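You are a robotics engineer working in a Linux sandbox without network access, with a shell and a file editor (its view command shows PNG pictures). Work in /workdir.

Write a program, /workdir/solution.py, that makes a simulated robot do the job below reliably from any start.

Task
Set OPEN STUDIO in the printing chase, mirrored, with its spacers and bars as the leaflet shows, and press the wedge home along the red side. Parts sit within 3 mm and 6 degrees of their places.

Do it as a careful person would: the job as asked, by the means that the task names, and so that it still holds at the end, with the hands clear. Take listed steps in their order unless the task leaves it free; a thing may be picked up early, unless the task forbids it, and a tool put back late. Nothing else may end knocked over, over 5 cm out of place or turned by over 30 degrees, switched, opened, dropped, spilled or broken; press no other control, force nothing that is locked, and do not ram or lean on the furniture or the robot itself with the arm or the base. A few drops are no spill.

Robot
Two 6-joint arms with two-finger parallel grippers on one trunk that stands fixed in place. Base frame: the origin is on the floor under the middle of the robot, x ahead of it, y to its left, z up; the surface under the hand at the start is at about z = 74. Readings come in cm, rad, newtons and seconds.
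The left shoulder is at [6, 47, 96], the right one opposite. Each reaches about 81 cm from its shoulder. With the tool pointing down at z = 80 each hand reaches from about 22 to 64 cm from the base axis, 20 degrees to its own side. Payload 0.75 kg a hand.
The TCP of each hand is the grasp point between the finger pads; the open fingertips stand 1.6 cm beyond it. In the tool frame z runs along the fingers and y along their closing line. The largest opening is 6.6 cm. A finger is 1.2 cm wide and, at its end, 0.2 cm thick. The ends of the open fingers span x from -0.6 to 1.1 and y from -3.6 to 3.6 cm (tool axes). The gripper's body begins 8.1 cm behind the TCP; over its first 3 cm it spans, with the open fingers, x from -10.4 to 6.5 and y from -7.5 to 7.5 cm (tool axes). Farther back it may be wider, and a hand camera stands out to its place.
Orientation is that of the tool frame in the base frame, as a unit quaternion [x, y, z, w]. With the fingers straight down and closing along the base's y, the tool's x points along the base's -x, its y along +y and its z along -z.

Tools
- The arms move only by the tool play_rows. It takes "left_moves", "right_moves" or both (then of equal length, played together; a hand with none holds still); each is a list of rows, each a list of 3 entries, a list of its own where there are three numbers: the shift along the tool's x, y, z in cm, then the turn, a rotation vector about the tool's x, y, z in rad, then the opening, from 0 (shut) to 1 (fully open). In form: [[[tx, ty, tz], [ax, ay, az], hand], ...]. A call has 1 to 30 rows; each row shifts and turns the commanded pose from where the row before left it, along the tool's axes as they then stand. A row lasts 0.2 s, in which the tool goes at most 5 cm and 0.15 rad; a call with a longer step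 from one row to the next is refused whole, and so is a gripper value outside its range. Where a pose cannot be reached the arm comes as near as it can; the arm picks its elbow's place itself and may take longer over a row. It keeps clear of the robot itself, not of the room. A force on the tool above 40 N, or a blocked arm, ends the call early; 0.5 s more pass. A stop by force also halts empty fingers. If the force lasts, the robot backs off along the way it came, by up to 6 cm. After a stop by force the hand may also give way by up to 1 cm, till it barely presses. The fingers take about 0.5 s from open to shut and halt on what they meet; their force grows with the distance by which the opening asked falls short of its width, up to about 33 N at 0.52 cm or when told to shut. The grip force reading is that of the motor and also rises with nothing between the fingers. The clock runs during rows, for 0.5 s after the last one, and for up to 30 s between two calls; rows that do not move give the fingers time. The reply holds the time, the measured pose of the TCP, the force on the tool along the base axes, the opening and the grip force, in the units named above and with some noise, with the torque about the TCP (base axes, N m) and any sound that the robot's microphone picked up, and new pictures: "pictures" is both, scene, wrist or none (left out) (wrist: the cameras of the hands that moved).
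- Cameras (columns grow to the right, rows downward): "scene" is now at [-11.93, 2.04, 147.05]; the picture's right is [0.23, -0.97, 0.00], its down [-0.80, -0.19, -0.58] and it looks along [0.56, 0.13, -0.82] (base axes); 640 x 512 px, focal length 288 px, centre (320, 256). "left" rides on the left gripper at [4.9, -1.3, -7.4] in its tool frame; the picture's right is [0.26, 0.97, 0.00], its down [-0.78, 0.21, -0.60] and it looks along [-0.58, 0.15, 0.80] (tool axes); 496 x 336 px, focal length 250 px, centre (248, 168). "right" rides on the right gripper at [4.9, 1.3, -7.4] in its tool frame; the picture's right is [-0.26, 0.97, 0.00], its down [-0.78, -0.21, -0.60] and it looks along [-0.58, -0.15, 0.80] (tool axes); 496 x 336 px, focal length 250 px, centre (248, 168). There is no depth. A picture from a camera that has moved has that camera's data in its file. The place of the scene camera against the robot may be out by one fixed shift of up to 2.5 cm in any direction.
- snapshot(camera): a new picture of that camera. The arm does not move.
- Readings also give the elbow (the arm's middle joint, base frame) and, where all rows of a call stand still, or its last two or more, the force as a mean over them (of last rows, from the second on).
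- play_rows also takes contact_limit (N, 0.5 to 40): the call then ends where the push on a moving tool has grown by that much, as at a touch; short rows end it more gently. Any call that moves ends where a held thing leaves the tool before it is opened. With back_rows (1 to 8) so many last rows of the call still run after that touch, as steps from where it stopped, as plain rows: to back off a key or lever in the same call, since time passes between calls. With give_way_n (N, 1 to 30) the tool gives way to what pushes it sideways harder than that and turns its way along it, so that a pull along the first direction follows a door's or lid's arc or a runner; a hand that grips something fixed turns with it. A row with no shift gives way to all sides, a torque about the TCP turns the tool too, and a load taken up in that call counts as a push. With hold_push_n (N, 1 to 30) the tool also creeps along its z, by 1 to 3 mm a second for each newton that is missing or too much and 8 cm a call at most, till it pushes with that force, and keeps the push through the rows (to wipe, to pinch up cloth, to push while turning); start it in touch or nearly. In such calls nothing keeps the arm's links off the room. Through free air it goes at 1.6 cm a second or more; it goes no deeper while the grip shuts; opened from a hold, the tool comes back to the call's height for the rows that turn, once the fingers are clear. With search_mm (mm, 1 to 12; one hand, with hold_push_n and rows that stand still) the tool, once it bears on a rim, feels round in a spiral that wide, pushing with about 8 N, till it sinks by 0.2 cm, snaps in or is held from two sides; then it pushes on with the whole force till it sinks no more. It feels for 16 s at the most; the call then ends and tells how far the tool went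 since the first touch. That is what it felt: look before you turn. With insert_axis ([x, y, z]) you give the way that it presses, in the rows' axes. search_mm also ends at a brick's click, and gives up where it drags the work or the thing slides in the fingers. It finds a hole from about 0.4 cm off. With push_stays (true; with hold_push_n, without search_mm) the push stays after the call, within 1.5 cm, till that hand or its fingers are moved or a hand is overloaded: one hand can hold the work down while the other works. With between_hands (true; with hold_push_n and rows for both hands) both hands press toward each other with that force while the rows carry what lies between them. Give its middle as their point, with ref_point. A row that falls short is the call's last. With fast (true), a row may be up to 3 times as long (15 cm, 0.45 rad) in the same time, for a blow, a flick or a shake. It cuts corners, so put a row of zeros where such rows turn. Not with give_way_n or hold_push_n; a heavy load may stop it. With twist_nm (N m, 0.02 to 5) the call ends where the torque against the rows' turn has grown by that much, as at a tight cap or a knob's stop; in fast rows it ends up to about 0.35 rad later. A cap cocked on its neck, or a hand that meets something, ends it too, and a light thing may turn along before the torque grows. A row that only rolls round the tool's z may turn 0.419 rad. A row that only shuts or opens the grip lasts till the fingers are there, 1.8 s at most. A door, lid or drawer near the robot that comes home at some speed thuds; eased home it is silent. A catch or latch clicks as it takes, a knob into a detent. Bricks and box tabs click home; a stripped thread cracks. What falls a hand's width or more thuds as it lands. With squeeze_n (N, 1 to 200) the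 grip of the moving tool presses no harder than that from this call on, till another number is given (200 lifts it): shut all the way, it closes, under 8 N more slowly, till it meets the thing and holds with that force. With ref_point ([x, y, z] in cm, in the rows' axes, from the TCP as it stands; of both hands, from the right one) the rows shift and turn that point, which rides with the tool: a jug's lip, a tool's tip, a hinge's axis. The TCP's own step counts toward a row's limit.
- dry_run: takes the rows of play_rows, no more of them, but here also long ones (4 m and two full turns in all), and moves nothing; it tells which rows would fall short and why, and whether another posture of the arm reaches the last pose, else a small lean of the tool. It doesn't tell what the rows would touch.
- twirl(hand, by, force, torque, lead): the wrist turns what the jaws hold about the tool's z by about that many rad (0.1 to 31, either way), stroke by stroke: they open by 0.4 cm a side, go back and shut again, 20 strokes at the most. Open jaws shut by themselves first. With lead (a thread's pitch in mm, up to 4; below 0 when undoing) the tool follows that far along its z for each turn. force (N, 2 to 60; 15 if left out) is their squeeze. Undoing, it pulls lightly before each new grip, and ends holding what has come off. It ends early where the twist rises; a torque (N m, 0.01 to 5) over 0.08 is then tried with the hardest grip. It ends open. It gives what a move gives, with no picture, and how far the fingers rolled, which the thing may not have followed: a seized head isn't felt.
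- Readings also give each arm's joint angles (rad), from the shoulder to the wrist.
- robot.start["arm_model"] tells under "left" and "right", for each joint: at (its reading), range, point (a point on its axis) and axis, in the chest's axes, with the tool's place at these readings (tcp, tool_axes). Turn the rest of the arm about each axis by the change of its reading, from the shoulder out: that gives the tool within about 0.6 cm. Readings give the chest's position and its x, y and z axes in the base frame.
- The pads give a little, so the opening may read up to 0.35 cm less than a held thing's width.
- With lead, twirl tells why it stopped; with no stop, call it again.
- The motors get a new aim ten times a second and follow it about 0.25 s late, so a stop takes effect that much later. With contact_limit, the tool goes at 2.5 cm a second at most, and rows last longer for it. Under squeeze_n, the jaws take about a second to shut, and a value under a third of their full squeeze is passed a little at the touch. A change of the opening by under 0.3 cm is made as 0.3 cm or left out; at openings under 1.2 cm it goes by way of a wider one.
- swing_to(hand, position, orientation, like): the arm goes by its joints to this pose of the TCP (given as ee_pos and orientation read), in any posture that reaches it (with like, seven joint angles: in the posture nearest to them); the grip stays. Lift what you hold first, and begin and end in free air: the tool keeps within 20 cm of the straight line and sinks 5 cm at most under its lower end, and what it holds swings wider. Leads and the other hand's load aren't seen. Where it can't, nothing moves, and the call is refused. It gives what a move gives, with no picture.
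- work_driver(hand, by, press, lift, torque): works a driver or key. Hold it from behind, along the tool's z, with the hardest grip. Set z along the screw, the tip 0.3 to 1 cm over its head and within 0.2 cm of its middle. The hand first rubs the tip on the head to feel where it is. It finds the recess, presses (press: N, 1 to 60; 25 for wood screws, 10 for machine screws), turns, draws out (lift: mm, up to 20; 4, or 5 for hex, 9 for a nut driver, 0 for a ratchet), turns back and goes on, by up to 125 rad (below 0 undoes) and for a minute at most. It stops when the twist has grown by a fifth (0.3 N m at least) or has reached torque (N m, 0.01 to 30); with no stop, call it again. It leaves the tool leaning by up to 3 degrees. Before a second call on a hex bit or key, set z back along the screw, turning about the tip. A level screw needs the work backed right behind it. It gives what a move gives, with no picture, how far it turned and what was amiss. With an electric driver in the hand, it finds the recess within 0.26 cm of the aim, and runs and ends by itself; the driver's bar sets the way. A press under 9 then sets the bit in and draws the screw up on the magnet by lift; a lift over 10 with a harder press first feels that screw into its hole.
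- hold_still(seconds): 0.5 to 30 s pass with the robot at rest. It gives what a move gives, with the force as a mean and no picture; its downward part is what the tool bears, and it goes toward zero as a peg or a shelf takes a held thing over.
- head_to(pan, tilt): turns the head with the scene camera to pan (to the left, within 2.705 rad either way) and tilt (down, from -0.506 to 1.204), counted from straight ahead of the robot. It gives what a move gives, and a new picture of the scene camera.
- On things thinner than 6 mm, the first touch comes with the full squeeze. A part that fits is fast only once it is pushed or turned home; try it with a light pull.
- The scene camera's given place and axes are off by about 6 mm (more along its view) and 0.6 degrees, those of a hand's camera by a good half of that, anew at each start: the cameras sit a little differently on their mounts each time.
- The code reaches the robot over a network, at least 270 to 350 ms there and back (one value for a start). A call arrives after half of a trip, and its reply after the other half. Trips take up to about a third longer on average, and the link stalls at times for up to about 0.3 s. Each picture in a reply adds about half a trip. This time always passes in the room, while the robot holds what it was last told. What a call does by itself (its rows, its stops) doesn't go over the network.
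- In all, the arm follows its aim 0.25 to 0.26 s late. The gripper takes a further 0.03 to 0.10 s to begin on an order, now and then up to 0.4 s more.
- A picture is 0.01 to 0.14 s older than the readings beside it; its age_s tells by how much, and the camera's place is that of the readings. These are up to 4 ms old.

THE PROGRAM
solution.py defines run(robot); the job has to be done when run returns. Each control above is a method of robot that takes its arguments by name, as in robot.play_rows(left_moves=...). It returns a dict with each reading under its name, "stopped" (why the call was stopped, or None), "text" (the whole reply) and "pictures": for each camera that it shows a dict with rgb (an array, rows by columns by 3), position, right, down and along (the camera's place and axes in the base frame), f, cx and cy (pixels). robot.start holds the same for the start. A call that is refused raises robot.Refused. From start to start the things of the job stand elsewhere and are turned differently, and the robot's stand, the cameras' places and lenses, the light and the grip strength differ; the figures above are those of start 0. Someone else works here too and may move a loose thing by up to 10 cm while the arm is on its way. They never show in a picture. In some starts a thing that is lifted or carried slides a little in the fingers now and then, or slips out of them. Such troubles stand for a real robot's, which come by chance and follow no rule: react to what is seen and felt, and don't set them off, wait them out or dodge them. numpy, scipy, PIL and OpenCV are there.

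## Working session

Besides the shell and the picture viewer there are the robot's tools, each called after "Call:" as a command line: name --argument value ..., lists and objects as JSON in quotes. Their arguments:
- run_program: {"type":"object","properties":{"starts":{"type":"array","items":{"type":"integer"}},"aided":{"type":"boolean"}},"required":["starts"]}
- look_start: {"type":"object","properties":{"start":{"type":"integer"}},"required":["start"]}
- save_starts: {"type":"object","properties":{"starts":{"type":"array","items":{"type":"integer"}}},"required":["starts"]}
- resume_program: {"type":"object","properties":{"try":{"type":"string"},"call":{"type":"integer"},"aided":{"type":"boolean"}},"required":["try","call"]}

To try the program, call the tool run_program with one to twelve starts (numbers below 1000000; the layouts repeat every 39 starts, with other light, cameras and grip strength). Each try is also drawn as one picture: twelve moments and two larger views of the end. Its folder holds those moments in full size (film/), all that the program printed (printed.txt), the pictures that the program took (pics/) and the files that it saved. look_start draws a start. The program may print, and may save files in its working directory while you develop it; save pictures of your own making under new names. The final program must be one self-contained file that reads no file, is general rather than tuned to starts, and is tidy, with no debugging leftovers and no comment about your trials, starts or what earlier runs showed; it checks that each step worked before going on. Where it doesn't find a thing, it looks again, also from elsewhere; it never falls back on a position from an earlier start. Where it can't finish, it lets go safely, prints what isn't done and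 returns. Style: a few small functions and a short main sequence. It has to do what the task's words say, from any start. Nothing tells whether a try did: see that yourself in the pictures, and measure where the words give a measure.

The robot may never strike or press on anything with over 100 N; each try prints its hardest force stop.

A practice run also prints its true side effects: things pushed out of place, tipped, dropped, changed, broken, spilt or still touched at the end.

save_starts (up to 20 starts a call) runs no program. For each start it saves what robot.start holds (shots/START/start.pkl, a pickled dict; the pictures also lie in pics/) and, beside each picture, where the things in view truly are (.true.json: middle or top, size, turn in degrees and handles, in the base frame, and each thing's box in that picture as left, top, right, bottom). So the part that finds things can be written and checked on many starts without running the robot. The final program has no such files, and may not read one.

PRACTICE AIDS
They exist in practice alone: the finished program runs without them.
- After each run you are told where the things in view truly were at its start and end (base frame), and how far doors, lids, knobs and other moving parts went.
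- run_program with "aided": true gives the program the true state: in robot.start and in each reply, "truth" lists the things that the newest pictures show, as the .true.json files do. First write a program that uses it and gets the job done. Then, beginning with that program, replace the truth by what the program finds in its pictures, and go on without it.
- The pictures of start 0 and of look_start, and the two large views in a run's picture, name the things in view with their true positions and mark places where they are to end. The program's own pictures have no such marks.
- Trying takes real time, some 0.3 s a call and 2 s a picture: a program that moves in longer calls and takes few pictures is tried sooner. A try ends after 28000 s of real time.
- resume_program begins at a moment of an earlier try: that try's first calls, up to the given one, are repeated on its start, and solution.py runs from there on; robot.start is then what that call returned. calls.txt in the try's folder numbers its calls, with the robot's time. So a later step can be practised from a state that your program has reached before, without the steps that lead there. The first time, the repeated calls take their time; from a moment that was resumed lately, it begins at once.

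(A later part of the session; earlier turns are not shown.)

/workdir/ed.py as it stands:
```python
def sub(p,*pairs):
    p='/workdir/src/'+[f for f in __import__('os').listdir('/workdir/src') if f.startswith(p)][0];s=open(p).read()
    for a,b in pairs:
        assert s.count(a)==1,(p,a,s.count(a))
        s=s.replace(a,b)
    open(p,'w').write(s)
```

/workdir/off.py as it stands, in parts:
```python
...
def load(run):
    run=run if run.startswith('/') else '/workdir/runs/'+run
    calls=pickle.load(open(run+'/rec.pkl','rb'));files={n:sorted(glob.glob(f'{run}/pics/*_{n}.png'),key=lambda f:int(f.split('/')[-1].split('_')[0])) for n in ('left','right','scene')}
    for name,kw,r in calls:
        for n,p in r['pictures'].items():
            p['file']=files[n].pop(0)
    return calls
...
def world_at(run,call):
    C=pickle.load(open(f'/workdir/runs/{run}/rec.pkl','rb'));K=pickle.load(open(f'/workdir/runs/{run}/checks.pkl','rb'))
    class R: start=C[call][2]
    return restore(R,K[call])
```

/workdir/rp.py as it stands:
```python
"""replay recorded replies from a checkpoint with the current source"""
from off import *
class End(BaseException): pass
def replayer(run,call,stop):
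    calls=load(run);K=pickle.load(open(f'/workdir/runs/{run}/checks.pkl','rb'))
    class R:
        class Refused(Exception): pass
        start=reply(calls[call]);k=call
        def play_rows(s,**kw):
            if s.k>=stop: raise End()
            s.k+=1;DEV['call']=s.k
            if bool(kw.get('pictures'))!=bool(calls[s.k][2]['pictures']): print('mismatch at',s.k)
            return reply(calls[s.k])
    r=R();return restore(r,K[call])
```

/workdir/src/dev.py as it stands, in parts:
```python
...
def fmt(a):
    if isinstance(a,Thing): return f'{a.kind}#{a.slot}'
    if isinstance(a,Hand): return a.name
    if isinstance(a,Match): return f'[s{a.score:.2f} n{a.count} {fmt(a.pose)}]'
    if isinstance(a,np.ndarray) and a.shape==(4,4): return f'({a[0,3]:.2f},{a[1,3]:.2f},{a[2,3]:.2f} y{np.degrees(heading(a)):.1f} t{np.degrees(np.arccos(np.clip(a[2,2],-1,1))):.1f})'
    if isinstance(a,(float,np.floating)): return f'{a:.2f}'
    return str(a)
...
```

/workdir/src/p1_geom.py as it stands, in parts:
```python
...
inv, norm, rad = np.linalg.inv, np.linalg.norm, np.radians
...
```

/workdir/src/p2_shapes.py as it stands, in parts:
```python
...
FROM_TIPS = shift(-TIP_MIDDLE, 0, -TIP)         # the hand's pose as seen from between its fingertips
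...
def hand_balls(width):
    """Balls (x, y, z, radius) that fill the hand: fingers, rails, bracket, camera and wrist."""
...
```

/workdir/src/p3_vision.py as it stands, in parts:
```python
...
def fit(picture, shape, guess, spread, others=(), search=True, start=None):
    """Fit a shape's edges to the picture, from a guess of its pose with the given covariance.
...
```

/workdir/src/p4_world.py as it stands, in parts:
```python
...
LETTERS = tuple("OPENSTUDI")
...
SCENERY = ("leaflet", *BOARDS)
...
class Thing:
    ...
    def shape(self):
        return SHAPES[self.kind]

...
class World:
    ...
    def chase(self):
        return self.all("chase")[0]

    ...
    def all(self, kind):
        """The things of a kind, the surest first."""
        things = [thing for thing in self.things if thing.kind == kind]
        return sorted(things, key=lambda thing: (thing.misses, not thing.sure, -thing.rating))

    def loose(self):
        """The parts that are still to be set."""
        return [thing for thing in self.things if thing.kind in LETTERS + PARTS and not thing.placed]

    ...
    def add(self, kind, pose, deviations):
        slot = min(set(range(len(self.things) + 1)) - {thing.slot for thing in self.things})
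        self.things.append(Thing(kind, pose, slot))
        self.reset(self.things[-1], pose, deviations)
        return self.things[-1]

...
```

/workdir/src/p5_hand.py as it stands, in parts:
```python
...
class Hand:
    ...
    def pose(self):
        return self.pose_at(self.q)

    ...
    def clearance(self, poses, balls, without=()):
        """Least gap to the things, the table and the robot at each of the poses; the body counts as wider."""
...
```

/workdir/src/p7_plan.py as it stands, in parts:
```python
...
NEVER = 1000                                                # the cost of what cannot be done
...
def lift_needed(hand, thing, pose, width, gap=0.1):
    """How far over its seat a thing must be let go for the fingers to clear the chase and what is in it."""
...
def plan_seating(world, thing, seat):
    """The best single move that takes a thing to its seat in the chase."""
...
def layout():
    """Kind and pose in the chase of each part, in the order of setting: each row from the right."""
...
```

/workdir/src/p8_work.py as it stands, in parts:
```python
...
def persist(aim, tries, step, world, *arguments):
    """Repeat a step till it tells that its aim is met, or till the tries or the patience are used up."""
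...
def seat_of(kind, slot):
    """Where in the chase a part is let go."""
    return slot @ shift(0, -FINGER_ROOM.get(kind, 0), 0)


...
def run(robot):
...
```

```bash
cd /workdir && export OMP_NUM_THREADS=1 && cat > an90.py <<'E'
from off import *
w=world_at('047_start172',869)
for t in w.things: print(fmt(t),fmt(inv(w.chase.pose)@t.pose),t.placed,t.sure,t.misses,round(t.rating,2),t.failures and len(t.failures))
bar=[t for t in w.loose() if t.kind=='bar'][0]
seat=w.chase.pose@seat_of(*layout()[13])
m=plan_seating(w,bar,seat);print(m.cost)
E
python3 an90.py; sed -n 60,185p src/p2_shapes.py
```

```text
chase#0 (-0.00,0.00,0.00 y0.0 t0.0) False True 0 0.99 []
leaflet#1 (-2.13,31.47,13.97 y0.4 t0.1) False True 0 0.85 []
letter board#2 (-23.88,16.41,-0.39 y-179.5 t0.1) False True 0 1.0 []
R#3 (-25.65,12.38,1.19 y0.5 t0.0) False True 0 1.11 []
O#4 (3.76,4.15,0.77 y179.7 t0.1) True True 0 1.11 []
P#5 (1.19,4.15,0.78 y-0.1 t0.1) True True 0 1.13 []
E#6 (-1.06,4.16,0.77 y-0.1 t0.0) True True 0 1.12 []
O#7 (-5.44,-1.03,0.78 y0.0 t0.1) True True 0 1.11 []
T#9 (3.54,-1.57,0.78 y-0.2 t0.2) True True 0 1.12 []
A#10 (-28.92,19.78,1.18 y0.5 t0.1) False True 0 1.12 []
S#11 (5.78,-1.58,0.78 y179.7 t0.1) True True 0 1.1 []
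N#12 (-3.52,4.15,0.78 y-0.4 t0.1) True True 0 1.11 []
U#8 (1.13,-1.41,0.78 y-0.1 t0.2) True True 0 1.11 []
I#13 (-3.05,-1.59,0.77 y-0.3 t0.1) True True 0 1.09 []
D#14 (-1.46,-1.07,0.78 y-0.0 t0.0) True True 0 1.06 []
bar board#15 (18.29,16.64,-0.46 y-179.3 t0.1) False True 0 1.0 []
spacer#16 (6.00,4.16,0.41 y-0.2 t0.2) True True 0 1.0 []
bar#17 (31.17,19.84,-0.02 y90.3 t1.0) False True 0 1.0 []
wedge#18 (27.62,3.47,-0.59 y158.8 t110.8) False True 0 0.93 []
bar#19 (0.05,1.60,0.41 y0.0 t0.5) True True 0 1.0 []
spacer#20 (-5.84,4.22,0.36 y179.9 t0.5) True True 0 1.0 []
1000
                                        ((*a, high), (*a, low), side, before)):
            edges += [(start, end, left, right, tone), (end, start, right, left, tone)]
    return edges


class Shape:
    """A rigid model: edges to look for, solid boxes, a colour, and the turns that leave it as it is."""

    def __init__(self, size, colour, edges=None, boxes=None, alike=(UPRIGHT, HALF_TURN), glyph=None):
        self.half, self.colour, self.alike, self.glyph = np.array(size) / 2, colour, np.array(alike), glyph
        edges = edges or prism_edges(rectangle(*self.half[:2]), -self.half[2], self.half[2])
        self.start, self.end, self.left, self.right, self.tone = (np.array(a, float) for a in zip(*edges))
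        self.boxes = np.array(boxes or [(-self.half, self.half)], float)
        self.corners = grid(*[(-1, 1)] * 3) * self.half
        self.radius = norm(self.half)

    def colour_at(self, pose):
        """A letter that has fallen over shows its brown body instead of its face."""
        return "brown" if self.glyph is not None and pose[2, 2] < 0.7 else self.colour

    def height(self, pose):
        """How far the thing reaches above and below its middle."""
        return np.abs(pose[..., 2, :3]) @ self.half


def letter_shape(letter):
    """A block with a raised glyph, which is also kept as a bitmap."""
    a, loops = LETTER_WIDTH[letter] / 2, glyph_loops(letter)
    edges = prism_edges(rectangle(a, 1.7), -FACE, SHOULDER, -1) + sum((loop_edges(l, FACE, 1) for l in loops), [])
    boxes = [((-a, -1.7, -FACE), (a, 1.7, SHOULDER)), ((0.08 - a, -1.57, 0), (a - 0.08, 1.57, FACE))]
    size = np.array([int(2 * a / PIXEL), 21])
    bitmap = np.zeros(size[::-1] * 8, np.uint8)
    cv2.fillPoly(bitmap, [np.int32(np.round((np.array(l) / PIXEL + size / 2) * 8 - 0.5)) for l in loops], 255)
    glyph = cv2.GaussianBlur(cv2.resize(np.float32(bitmap), size, interpolation=cv2.INTER_AREA), (0, 0), 0.5)
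    alike = (UPRIGHT, HALF_TURN) if letter in "OINS" else (UPRIGHT,)
    return Shape((2 * a, 3.4, 2.3), "light", edges, boxes, alike, glyph)


def wedge_shape():
    """A tall bar that tapers at its foot."""
    profile = [(-0.5, -1.35), (0.5, -1.35), (0.7, -0.7), (0.7, 1.35), (-0.7, 1.35), (-0.7, -0.7)]
    edges = [(*np.roll(edge[:4], 1, 1), 1) for edge in prism_edges(profile, -6.8, 6.8)]
    boxes = [((-6.8, -0.5, -1.35), (6.8, 0.5, 1.35)), ((-6.8, -0.7, -0.7), (6.8, 0.7, 1.35))]
    return Shape((13.6, 1.4, 2.7), "red", edges, boxes)


def chase_shape():
    """A floor and four walls, chamfered inside; the red wall is at -y."""
    (a, b), (c, d), chamfer = INNER + 1.2, INNER, 0.2
    lip, foot = loop_edges(rectangle(c, d)[::-1], RIM - chamfer), loop_edges(rectangle(c, d), FLOOR)
    red = [(*lip[2][:3], Y, 1), (lip[2][1], lip[2][0], Y, Z, 0), (*foot[0][:4], -1)]
    edges = prism_edges(rectangle(a, b), -RIM, RIM) + lip[:2] + lip[3:] + foot[1:] + red
    boxes = [((-a, -b, -RIM), (a, b, FLOOR))]
    for c, d, top in ((c, d, RIM - chamfer), (c + chamfer, d + chamfer, RIM)):
        boxes += [((-a, -b, -RIM), (-c, b, top)), ((c, -b, -RIM), (a, b, top)),
                  ((-a, -b, -RIM), (a, -d, top)), ((-a, d, -RIM), (a, b, top))]
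    return Shape((2 * a, 2 * b, 2 * RIM), "frame", edges, boxes, (UPRIGHT,))


def leaflet_shape():
    """The leaning sheet with its stand, as a flight of thin boxes."""
    low, high = (-5.6, -14.8), (1.8, 14.8)
    corners = [(-21, *low), (21, *low), (21, *high), (-21, *high)]
    front = np.cross(X, np.subtract(corners[2], corners[1]))
    edges = [(a, b, front, -front, 1) for a, b in zip(corners, corners[1:] + corners[:1])]
    steps = np.linspace(low, high, 9)
    boxes = [((-21, a[0], a[1]), (21, b[0] + 0.4, b[1])) for a, b in zip(steps, steps[1:])]
    return Shape((42, 11.5, 29.6), "paper", edges, boxes + [((-18, -2, -14.8), (18, 5.75, 8))], (UPRIGHT,))


def rolls(axis, count):
    return [flip @ turn(axis, 2 * np.pi * k / count) for k in range(count) for flip in (UPRIGHT, HALF_TURN)]


SHAPES = {letter: letter_shape(letter) for letter in LETTER_WIDTH} | {
    "spacer": Shape((1.8, 3.4, 1.7), "steel", alike=rolls(Y, 2)),
    "bar": Shape((13.6, 1.7, 1.7), "wood", alike=rolls(X, 4)),
    "wedge": wedge_shape(),
    "chase": chase_shape(),
    "letter board": Shape((22, 15, MAT_HEIGHT), "grey"),
    "bar board": Shape((17, 15, MAT_HEIGHT), "grey"),
    "leaflet": leaflet_shape()}


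# ---------------------------------------------------------------- shape of the hand

OPENING, TIP, TIP_MIDDLE = 6.6, 1.585, 0.35     # widest gap; z of the fingertips and x of their middle
FROM_TIPS = shift(-TIP_MIDDLE, 0, -TIP)         # the hand's pose as seen from between its fingertips


def finger_section(rise):
    """Corners of a finger's cross-section at a height over its tip; y counts from its inner face."""
    inner, outer = 0.092 * rise, 0.21 + 0.428 * min(rise, 6)
    back, front = -0.14 - 0.344 * rise, 0.84 + 0.204 * rise
    return [(x, y, TIP - rise) for x in (back, front) for y in (inner, outer)]


def both_fingers(points, width):
    points = np.array(points, float) + Y * width / 2
    return points, points * (1, -1, 1)


def fingertip_shape():
    """The outline that the open fingertips show to their own camera."""
    (back, _, front, outer), (back_up, _, _, outer_up) = finger_section(0), finger_section(3)
    left, right = both_fingers([back_up, back, back, front, outer, outer_up], OPENING)
    ends = np.r_[left[::-1], right].reshape(-1, 2, 3)
    return Shape((2, 8, 4), "light", [(a, b, -Z, Z, -1) for a, b in ends], [(Z * 9, Z * 10)])


@functools.lru_cache(64)
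def hand_balls(width):
    """Balls (x, y, z, radius) that fill the hand: fingers, rails, bracket, camera and wrist."""
    corners = np.array([finger_section(rise) for rise in (0, 0.4, 0.8, 1.3, 2, 2.8, 3.7, 4.7, 6, 7.5, 9)])
    finger = np.r_[corners.reshape(-1, 3), (corners[:, :2] + corners[:, 2:]).reshape(-1, 3) / 2]
    fingers = np.vstack(both_fingers(finger, width))
    body = [(grid((-2.4, 0.4), np.linspace(-6.2, 6.2, 7), (-9.5, -11.5)), 1.8),
            (grid((-8.6, -6.6, -4.6), (-0.8, 0.8), (-9.7, -12)), 2.1),
            (grid((3, 5), (-1.8, 0, 1.8), (-9.2, -11.5)), 2.0),
            (grid((0,), (0,), (-14, -17, -20)), 4.5)]
    return np.vstack([np.c_[points, np.full(len(points), size)] for points, size in [(fingers, 0)] + body])


FINGERTIPS = fingertip_shape()
HAND_CORNERS = np.r_[grid((-2.4, 0.4), (-6.2, 6.2), (-9.5,)), grid((-8.6, 5), (-1.5, 1.5), (-9.4,))]
HAND = Shape((1, 1, 1), "dark", boxes=[(ball[:3] - ball[3] - 0.8, ball[:3] + ball[3] + 0.8) for ball in hand_balls(3)])
```

```bash
cd /workdir && cat > an91.py <<'E'
import glob,re,collections
tot=0
for f in sorted(glob.glob('runs/04[2-7]_*/log.txt')):
    placed=set();out=[];run=collections.Counter()
    for l in open(f):
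        p=l.split()
        if len(p)<3: continue
        if p[1]=='!set': placed.add(p[2])
        if p[1]=='take': placed.discard(p[2])
        m=re.match(r'\s*(\d+) track (\S+) \[s(\S+) n(\d+) .*\] (\S+) (\S+)$',l)
        if m and m[2] in placed:
            tot+=1
            s,n,r,v=float(m[3]),int(m[4]),float(m[5]),float(m[6])
            if r<0.2 and n>35: run[m[2]]+=1; out.append(f'{m[1]}:{m[2]} s{s} n{n} r{r} v{v}'+('**' if run[m[2]]>1 else ''))
            elif r>.62 or s>.7: run[m[2]]=0
    if out: print(f.split('/')[1],len(out),'; '.join(out[:8]))
print(tot)
E
python3 an91.py
```

```text
043_start64 1 589:O#12 s0.31 n71 r-0.27 v0.38
044_start79 1 639:O#6 s0.3 n78 r0.18 v0.38
047_start163 1 587:O#4 s0.35 n70 r0.16 v0.38
047_start172 32 542:D#14 s0.36 n78 r-0.47 v0.62; 545:D#14 s0.24 n81 r-0.55 v0.62**; 561:D#14 s0.46 n72 r-0.53 v0.62**; 581:D#14 s0.24 n72 r-1.1 v0.75**; 589:D#14 s0.34 n71 r-0.55 v0.62**; 612:D#14 s0.32 n75 r-0.59 v0.62**; 637:D#14 s0.34 n74 r-0.58 v0.62**; 653:I#13 s0.16 n61 r-2.04 v0.38
20332
```

```bash
cd /workdir && grep -h '!examine' runs/04[2-7]_*/log.txt | awk '{k=$3; sub(/#.*/,"",k); n++; if ($5>$4+0.05 || $4<0.68) print}' | head -40; grep -c '!examine' runs/047_start1[0-9]*/log.txt | head -3; grep '!earlier' runs/04[2-7]_*/log.txt | cut -c1-150
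```

```text
 393 !examine T#6 0.71 0.77 [-0.05 -0.11  0.18 -0.1   0.06 -0.  ]
 281 !examine spacer#20 0.63 0.93 [ 0.14  0.3   0.84  0.38 -0.    0.  ]
 307 !examine spacer#17 0.61 0.97 [-0.47  0.02  0.51  0.02 -0.36  0.  ]
 620 !examine wedge#19 0.93 0.99 [ 0.01  0.    0.18  0.01 -0.03  0.  ]
 541 !examine bar#18 0.89 0.96 [-0.01  0.04  0.07 -0.01  0.03 -0.  ]
 480 !examine O#5 0.83 0.89 [-0.02  0.09  0.09  0.08  0.    0.  ]
 657 !examine wedge#19 0.70 0.90 [-0.    0.12  0.62  0.09 -0.03  0.  ]
 444 !examine U#7 0.76 0.84 [ 0.03 -0.12  0.24 -0.09 -0.04  0.  ]
 624 !examine wedge#20 0.65 0.75 [-0.53  0.18 -0.08  0.02  0.46 -0.  ]
 669 !examine wedge#20 0.65 0.75 [-0.48  0.03 -0.04  0.01  0.46  0.  ]
 313 !examine spacer#16 0.63 0.93 [ 0.18 -0.02  0.53  0.   -0.36 -0.01]
 366 !examine bar#17 0.91 0.97 [-0.01 -0.04  0.07  0.02 -0.01  0.  ]
 279 !examine bar#17 0.89 0.95 [-0.05 -0.02  0.03 -0.    0.05  0.  ]
 681 !examine wedge#18 0.47 0.52 [-0.9   0.4   0.05 -0.01  0.01  0.08]
 206 !examine wedge#16 0.60 0.77 [-0.11 -0.13  0.61 -0.09  0.03 -0.01]
 708 !examine wedge#18 0.84 0.91 [ 0.11 -0.05  0.16  0.01 -0.06  0.  ]
 689 !examine wedge#18 0.86 0.94 [ 0.03 -0.02  0.2   0.01 -0.04 -0.  ]
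 670 !examine wedge#19 0.88 0.94 [-0.07 -0.05  0.02  0.    0.06  0.01]
 406 !examine T#9 0.81 0.88 [ 0.03 -0.07  0.11 -0.06 -0.05 -0.01]
 513 !examine I#13 0.40 0.69 [-0.06 -0.46  0.27 -0.43  0.01  0.01]
runs/047_start111/log.txt:16
runs/047_start139/log.txt:16
runs/047_start150/log.txt:16
runs/042_start5/log.txt: 281 !earlier spacer#20 0 [-0.24 -0.1   0.84  0.    0.38  0.  ]
runs/043_start58/log.txt: 586 !earlier bar#20 0 [ 0.85 -1.24  0.15  0.   -0.    0.04]
runs/043_start68/log.txt: 307 !earlier spacer#17 0 [-0.27  0.11  0.49  0.36  0.01 -0.01]
runs/044_start79/log.txt: 657 !earlier wedge#19 0 [-0.7  -0.22  0.61  0.02  0.09 -0.  ]
runs/045_start111/log.txt: 624 !earlier wedge#20 0 [-0.18 -0.6  -0.1  -0.46  0.    0.  ]
runs/045_start111/log.txt: 669 !earlier wedge#20 0 [ 0.01 -0.57 -0.07 -0.45 -0.    0.  ]
runs/045_start136/log.txt: 313 !earlier spacer#16 0 [-0.25  0.09  0.53  0.36  0.   -0.  ]
runs/045_start150/log.txt: 681 !earlier wedge#18 2 [-0.   -0.2   0.05  0.   -0.   -0.  ]
runs/047_start172/log.txt: 513 !earlier I#13 0 [ 0.3  -0.75  0.28 -0.   -0.43  0.01]
```

```bash
cd /workdir && cat > e.py <<'E'
from ed import sub
sub('p4',('''            spread, scores = np.diag([0.25, 0.25, lift, tilt, tilt, 0.1 / shape.radius]) ** 2, []
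            for picture in (first, second, first):
                match = fit(picture, shape, pose, spread, others, search=len(scores) < 2)
                pose, scores = match.pose, scores + [match.score]
                spread = inv(inv(spread) + match.weight) + np.diag(np.repeat([0.05, 0.005], 3)) ** 2
            return np.mean(scores[1:]), pose
''','''            spread, matches = np.diag([0.25, 0.25, lift, tilt, tilt, 0.1 / shape.radius]) ** 2, []
            for picture in (first, second, first):
                matches.append(fit(picture, shape, pose, spread, others, search=len(matches) < 2))
                pose = matches[-1].pose
                spread = inv(inv(spread) + matches[-1].weight) + np.diag(np.repeat([0.05, 0.005], 3)) ** 2
            scores, counts = np.array([(match.score, match.count) for match in matches[1:]]).T
            return np.average(scores, weights=np.clip(counts - 7, 0.01, 25)), pose
'''),
('''        elif in_view > 0.8 and norm(thing.position - picture.eye) < 32 and thing.kind not in SCENERY:
            thing.misses += 1
''','''        elif norm(thing.position - picture.eye) < 32 and thing.kind not in SCENERY:
            thing.misses += bool(in_view > 0.8 or (thing.placed and rating < 0))    # below 0: not its face
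'''))
sub('p7',('''    """The cost of how tightly the fingers pass to a grip, and the opening with which they do so best."""
''','''    """The cost of how tightly the fingers pass to a grip and shut past its neighbours, and the best opening."""
'''),
('''    return 8 * max(0.6 - gap, 0) if gap > 0.15 else NEVER, opening
''','''    if gap <= 0.15:
        return NEVER, opening
    beside = hand.clearance(poses[:1], hand_balls(width - 0.8), [thing])[0]
    return 8 * max(0.6 - gap, 0) + 8 * max(0.3 - beside, 0), opening
'''),
('np.arange(0.1, 1.0, 0.05)','np.arange(0.1, 1.35 if thing.kind == "bar" else 1, 0.05)'))
sub('p8',('min(lift, 1))','min(lift, 1.3))'))
E
PYTHONPATH=. python3 e.py && export OMP_NUM_THREADS=1 && cat >> an90.py <<'E'
print(m.hand and m.hand.name, m.grip is not None and fmt(m.grip), lift_needed(m.hand,bar,m.target@m.grip,m.width))
E
python3 an90.py | tail -2
cat > an92.py <<'E'
from rp import *
w=replayer('047_start172',468,513)
K=pickle.load(open('runs/047_start172/checks.pkl','rb'));print([k for k in K if 460<k<600])
w=world_at('047_start172',513)
I=w.all('I')[0];I.placed=False;w.forme.pop()
t=time.time();m=plan_seating(w,I,w.chase.pose@seat_of(*layout()[11]));print(m.cost,fmt(m.grip),time.time()-t)
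P=I.pose@m.grip@inv(FROM_TIPS);print(fmt(inv(w.chase.pose)@P),fmt(inv(w.chase.pose)@I.pose),fmt(inv(w.chase.pose)@w.all('D')[0].pose))
E
python3 an92.py; cat resume.py
```

```text
5.871661486930022
right (-0.75,0.00,1.69 y-0.0 t165.0) 1.3000000000000005
[468, 487, 513, 545, 581]
5.445551080156405 (-0.28,0.00,2.45 y180.0 t157.5) 3.853377103805542
(-3.36,-1.59,1.75 y0.3 t177.7) (-3.00,-1.60,0.98 y-179.5 t24.8) (-1.47,-1.06,0.79 y0.1 t0.0)
"""python3 resume.py RUN | python3 resume.py RUN@CALL [RUN@CALL ...] [experiment.py] : dev solution that goes on from checkpoints"""
import sys,pickle,base64,zlib,subprocess
args=sys.argv[1:]
if '@' not in args[0]: print(sorted(pickle.load(open(f'/workdir/runs/{args[0]}/checks.pkl','rb'))));sys.exit()
body=open(args.pop()).read() if args[-1].endswith('.py') else 'def go_on(robot,world): _whole(robot,world)\n'
blobs=[]
for a in args:
    run,call=a.split('@');call=int(call)
    K=pickle.load(open(f'/workdir/runs/{run}/checks.pkl','rb'));r=pickle.load(open(f'/workdir/runs/{run}/rec.pkl','rb'))[call][2]
    blobs.append((list(r['left_joint angles'])+list(r['right_joint angles']),base64.b64encode(zlib.compress(K[call])).decode()))
open('/tmp/exp.py','w').write(f'''import base64,zlib
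_whole=run
_BLOBS={blobs!r}
def run(robot):
    q=np.r_[robot.start['left_joint angles'],robot.start['right_joint angles']]
    go_on(robot,restore(robot,zlib.decompress(base64.b64decode(min(_BLOBS,key=lambda b:norm(q-b[0]))[1]))))
'''+body)
subprocess.run(['python3','/workdir/build.py','dev','/tmp/exp.py'])
```

```bash
cd /workdir && cat > e.py <<'E'
from ed import sub
sub('p7',('1.35 if thing.kind == "bar"','1.5 if thing.kind == "bar"'))
sub('p8',('min(lift, 1.3))','min(lift, 1.5))'))
E
PYTHONPATH=. python3 e.py && python3 resume.py 047_start172@545 047_start172@869 && head -3 runs/047_start172/calls.txt
```

```text
2430 lines
1 0.9 s play_rows
2 2.3 s play_rows
3 8.7 s play_rows
```

Call:
resume_program --try "047_start172" --call 545 --aided true

```text
start 172: the program ran to its end; ended at 2075 s after 344 calls; force stops 1, the hardest at 40 N; side effects: none; picture: runs/048_start172/film.png
truly, at the start (base frame, cm): printing chase middle [57.3, 7.7, 74.8], turned -91.0 degrees; metal spacer middle [47.3, -5.7, 74.9], turned 166.0 degrees; letter o block middle [60.9, 32.0, 76.0], turned -90.0 degrees; letter p block middle [43.2, 18.6, 75.2], turned 180.0 degrees; letter e block middle [60.9, 25.5, 76.0], turned -90.0 degrees; letter n block middle [50.0, 37.6, 76.0], turned 177.0 degrees; metal spacer middle [56.6, -14.4, 75.6], turned 150.0 degrees; spacing bar middle [63.4, -10.7, 75.6], turned -90.0 degrees; letter s block middle [41.5, 31.5, 75.2], turned 3.0 degrees; letter t block middle [58.1, 21.6, 76.0], turned 92.0 degrees; letter u block middle [47.7, 25.7, 75.5], turned 36.0 degrees; letter d block middle [42.6, 44.9, 75.2], turned 136.0 degrees; letter i block middle [70.6, 34.8, 75.2], turned 12.0 degrees; letter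 o block middle [53.5, 25.5, 76.0], turned -90.0 degrees; spacing bar middle [63.2, -21.7, 74.8], turned 174.0 degrees; locking wedge middle [44.5, -19.7, 74.7], turned -113.0 degrees
truly, at the end (base frame, cm): printing chase middle [56.8, 7.4, 74.8], turned -91.0 degrees; metal spacer middle [60.9, 13.3, 75.2], turned -91.0 degrees; letter o block middle [55.8, 12.8, 75.6], turned 89.0 degrees; letter p block middle [60.8, 6.2, 75.6], turned -91.0 degrees; letter e block middle [60.9, 8.4, 75.6], turned -91.0 degrees; letter n block middle [60.9, 10.9, 75.6], turned 89.0 degrees; metal spacer middle [60.8, 1.3, 75.2], turned -91.0 degrees; spacing bar middle [53.2, 7.3, 75.2], turned -91.0 degrees; letter s block middle [55.7, 1.6, 75.6], turned 89.0 degrees; letter t block middle [55.7, 3.9, 75.6], turned -91.0 degrees; letter u block middle [55.7, 6.3, 75.6], turned -91.0 degrees; letter d block middle [55.8, 8.8, 75.6], turned -91.0 degrees; letter i block middle [55.8, 10.8, 75.6], turned 89.0 degrees; letter o block middle [60.8, 3.6, 75.6], turned -91.0 degrees; spacing bar middle [58.3, 7.3, 75.2], turned -91.0 degrees; locking wedge middle [51.7, 7.4, 75.8], turned -91.0 degrees
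  23 !trouble the left hand has met something 
  57 !earlier D#14 2 [-0.11 -0.22  0.09  0.    0.   -0.  ]
 230 !trouble the wedge lies otherwise than it seemed 
calls 345 pics 50 real 1039s cpu 70s clock 2074
```

```bash
cd /workdir && cat > e15.py <<'E'
_sits=sits
def sits(world,thing,slot): return thing.kind in LETTERS or _sits(world,thing,slot)
def go_on(robot,world):
    persist("x",8,set_part,world,13)
E
python3 resume.py 047_start172@869 e15.py; grep '!' runs/048_start172/log.txt | cut -c1-170
```

```text
2433 lines
  23 !trouble the left hand has met something 
  49 !trouble the left hand has met something 
  57 !earlier D#14 2 [-0.11 -0.22  0.09  0.    0.   -0.  ]
  59 !stage D#14 (40.48,11.70,75.57 y89.0 t3.0) left 5.30 (46.48,20.81,75.25 y-1.0 t0.0)
  77 !stage I#13 (40.01,9.84,75.54 y-91.0 t0.2) left 0.54 (39.48,27.81,75.25 y-1.0 t0.0)
 113 !examine D#14 0.83 0.84 [ 0.02 -0.01  0.12 -0.   -0.01  0.  ]
 113 !set D#14 left 1.35 [-0.2  -0.23  0.08  0.   -0.    0.01] True true(-0.2,-0.3,0.1 y0 t0) ch[40.9, 7.5]-90
 138 !examine I#13 0.90 0.90 [-0.01  0.    0.05 -0.    0.02  0.  ]
 138 !set I#13 left 1.10 [-0.13 -0.62  0.06 -0.   -0.   -0.01] True true(-0.1,-0.6,0.1 y0 t0) ch[40.9, 7.5]-91
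 158 !examine O#7 0.80 0.79 [ 0.02  0.04  0.12  0.03 -0.02  0.01]
 158 !set O#7 left 1.35 [-0.11 -0.45  0.07 -0.    0.   -0.01] True true(-0.1,-0.4,0.1 y0 t0) ch[40.9, 7.5]-91
 158 !stage bar#17 (64.02,-11.77,75.63 y89.6 t0.2) right 5.85 (60.48,-24.69,74.95 y-0.4 t0.0)
 209 !examine bar#17 0.93 0.94 [-0.01  0.04  0.05 -0.01  0.   -0.  ]
 209 !set bar#17 right 4.23 [ 0.04 -1.34  0.04 -0.   -0.   -0.  ] True true(0.1,-1.3,0.0 y0 t0) ch[40.9, 7.5]-91
 226 !pushed bar#17 [ 0.05 -0.13 -0.    0.   -0.   -0.  ] True true(0.1,-0.1,0.0 y0 t0) ch[40.9, 7.5]-91
 230 !trouble the wedge lies otherwise than it seemed 
 241 !handover (45.02,-20.42,78.20 y-113.0 t89.8) right 1.32 (4.15,1.58,0.00 y-0.0 t90.0) (38.00,-9.14,78.50 y-128.4 t35.0)
 243 !taking (37.90,-9.19,78.31 y-128.7 t35.4) left 0.36 (-0.35,0.00,2.04 y-0.0 t180.0)
 255 !foot 0.00 (0.03,0.20,2.06 y0.1 t179.2)
 260 !foot 0.00 (-0.06,-0.04,1.66 y-0.2 t179.6)
 264 !foot 0.00 (0.03,0.09,1.37 y0.3 t179.2)
 269 !foot 1.35 (-0.01,-0.02,1.10 y-0.4 t179.5)
 297 !examine wedge#18 0.97 0.97 [-0.04 -0.01  0.17  0.    0.01 -0.  ]
 297 !set wedge#18 left 0.36 [-0.04 -0.25  0.12 -0.    0.    0.  ] True true(-0.0,-0.2,0.2 y1 t0) ch[40.9, 7.5]-91
 304 !press 6 (0.00,-5.10,2.44 y179.9 t179.9) [-4.2, 4.9, 12.3]
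 305 !press 10 (0.01,-5.09,2.39 y179.9 t179.9) [-0.8, 0.3, 20.5]
 306 !heard snap
 306 !press 14 (-0.05,-5.16,2.24 y180.0 t179.7) [-3.2, 3.2, 25.6]
 312 !examine wedge#18 0.94 0.94 [-0.03  0.03 -0.02 -0.01  0.05 -0.  ]
 312 !pressed [-0.04 -0.24  0.03 -0.    0.    0.  ] True true(-0.0,-0.2,0.1 y1 t0) ch[40.9, 7.5]-91
 314 !chase (41.55,6.81,74.81 y-91.1 t0.1) (57.48,6.81,74.79 y-91.5 t0.1)
 342 !chase (57.40,6.55,74.79 y-91.3 t0.1) (57.48,6.81,74.79 y-91.5 t0.1)
```

Call:
resume_program --try "047_start172" --call 869 --aided true

```text
start 172: the program ran to its end; ended at 2152 s after 84 calls; force stops 0; side effects: none; picture: runs/049_start172/film.png
truly, at the start (base frame, cm): printing chase middle [57.3, 7.7, 74.8], turned -91.0 degrees; metal spacer middle [47.3, -5.7, 74.9], turned 166.0 degrees; letter o block middle [60.9, 32.0, 76.0], turned -90.0 degrees; letter p block middle [43.2, 18.6, 75.2], turned 180.0 degrees; letter e block middle [60.9, 25.5, 76.0], turned -90.0 degrees; letter n block middle [50.0, 37.6, 76.0], turned 177.0 degrees; metal spacer middle [56.6, -14.4, 75.6], turned 150.0 degrees; spacing bar middle [63.4, -10.7, 75.6], turned -90.0 degrees; letter s block middle [41.5, 31.5, 75.2], turned 3.0 degrees; letter t block middle [58.1, 21.6, 76.0], turned 92.0 degrees; letter u block middle [47.7, 25.7, 75.5], turned 36.0 degrees; letter d block middle [42.6, 44.9, 75.2], turned 136.0 degrees; letter i block middle [70.6, 34.8, 75.2], turned 12.0 degrees; letter o block middle [53.5, 25.5, 76.0], turned -90.0 degrees; spacing bar middle [63.2, -21.7, 74.8], turned 174.0 degrees; locking wedge middle [44.5, -19.7, 74.7], turned -113.0 degrees
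truly, at the end (base frame, cm): printing chase middle [40.9, 7.5, 74.8], turned -91.0 degrees; metal spacer middle [45.1, 13.3, 75.2], turned -91.0 degrees; letter o block middle [40.0, 12.9, 75.6], turned 89.0 degrees; letter p block middle [45.1, 6.3, 75.6], turned -91.0 degrees; letter e block middle [45.1, 8.5, 75.6], turned -91.0 degrees; letter n block middle [45.1, 11.0, 75.6], turned 89.0 degrees; metal spacer middle [45.0, 1.5, 75.2], turned -91.0 degrees; spacing bar middle [37.4, 7.5, 75.2], turned 89.0 degrees; letter s block middle [39.8, 1.8, 75.6], turned 89.0 degrees; letter t block middle [39.9, 4.0, 75.6], turned -91.0 degrees; letter u block middle [39.9, 6.4, 75.6], turned -91.0 degrees; letter d block middle [40.0, 10.3, 75.6], turned 89.0 degrees; letter i block middle [40.0, 8.3, 75.6], turned -91.0 degrees; letter o block middle [45.1, 3.7, 75.6], turned -91.0 degrees; spacing bar middle [42.5, 7.4, 75.2], turned -91.0 degrees; locking wedge middle [44.5, -19.7, 74.7], turned -113.0 degrees
  30 !earlier bar#17 0 [ 0.39 -1.07  0.65 -0.01 -0.09 -0.01]
calls 85 pics 14 real 262s cpu 40s clock 2152
```

```bash
cd /workdir && python3 lint.py; python3 build.py dev; ls runs | grep -E '^04[2-57]_' | sed 's/.*start//' | awk '{c[$1%39]++} END {for(i=0;i<39;i++) printf "%d:%d ", i, c[i]}'
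```

```text
unused def run
no doc: ['run', '__init__', '__init__', '__init__', '__init__', 'add', '__init__', 'read']
2297 lines 204 functions
2423 lines
0:1 1:1 2:1 3:1 4:2 5:2 6:1 7:3 8:1 9:2 10:1 11:1 12:1 13:1 14:1 15:1 16:2 17:1 18:1 19:2 20:2 21:1 22:4 23:3 24:1 25:2 26:1 27:1 28:2 29:1 30:1 31:2 32:1 33:5 34:1 35:2 36:1 37:1 38:1 
```

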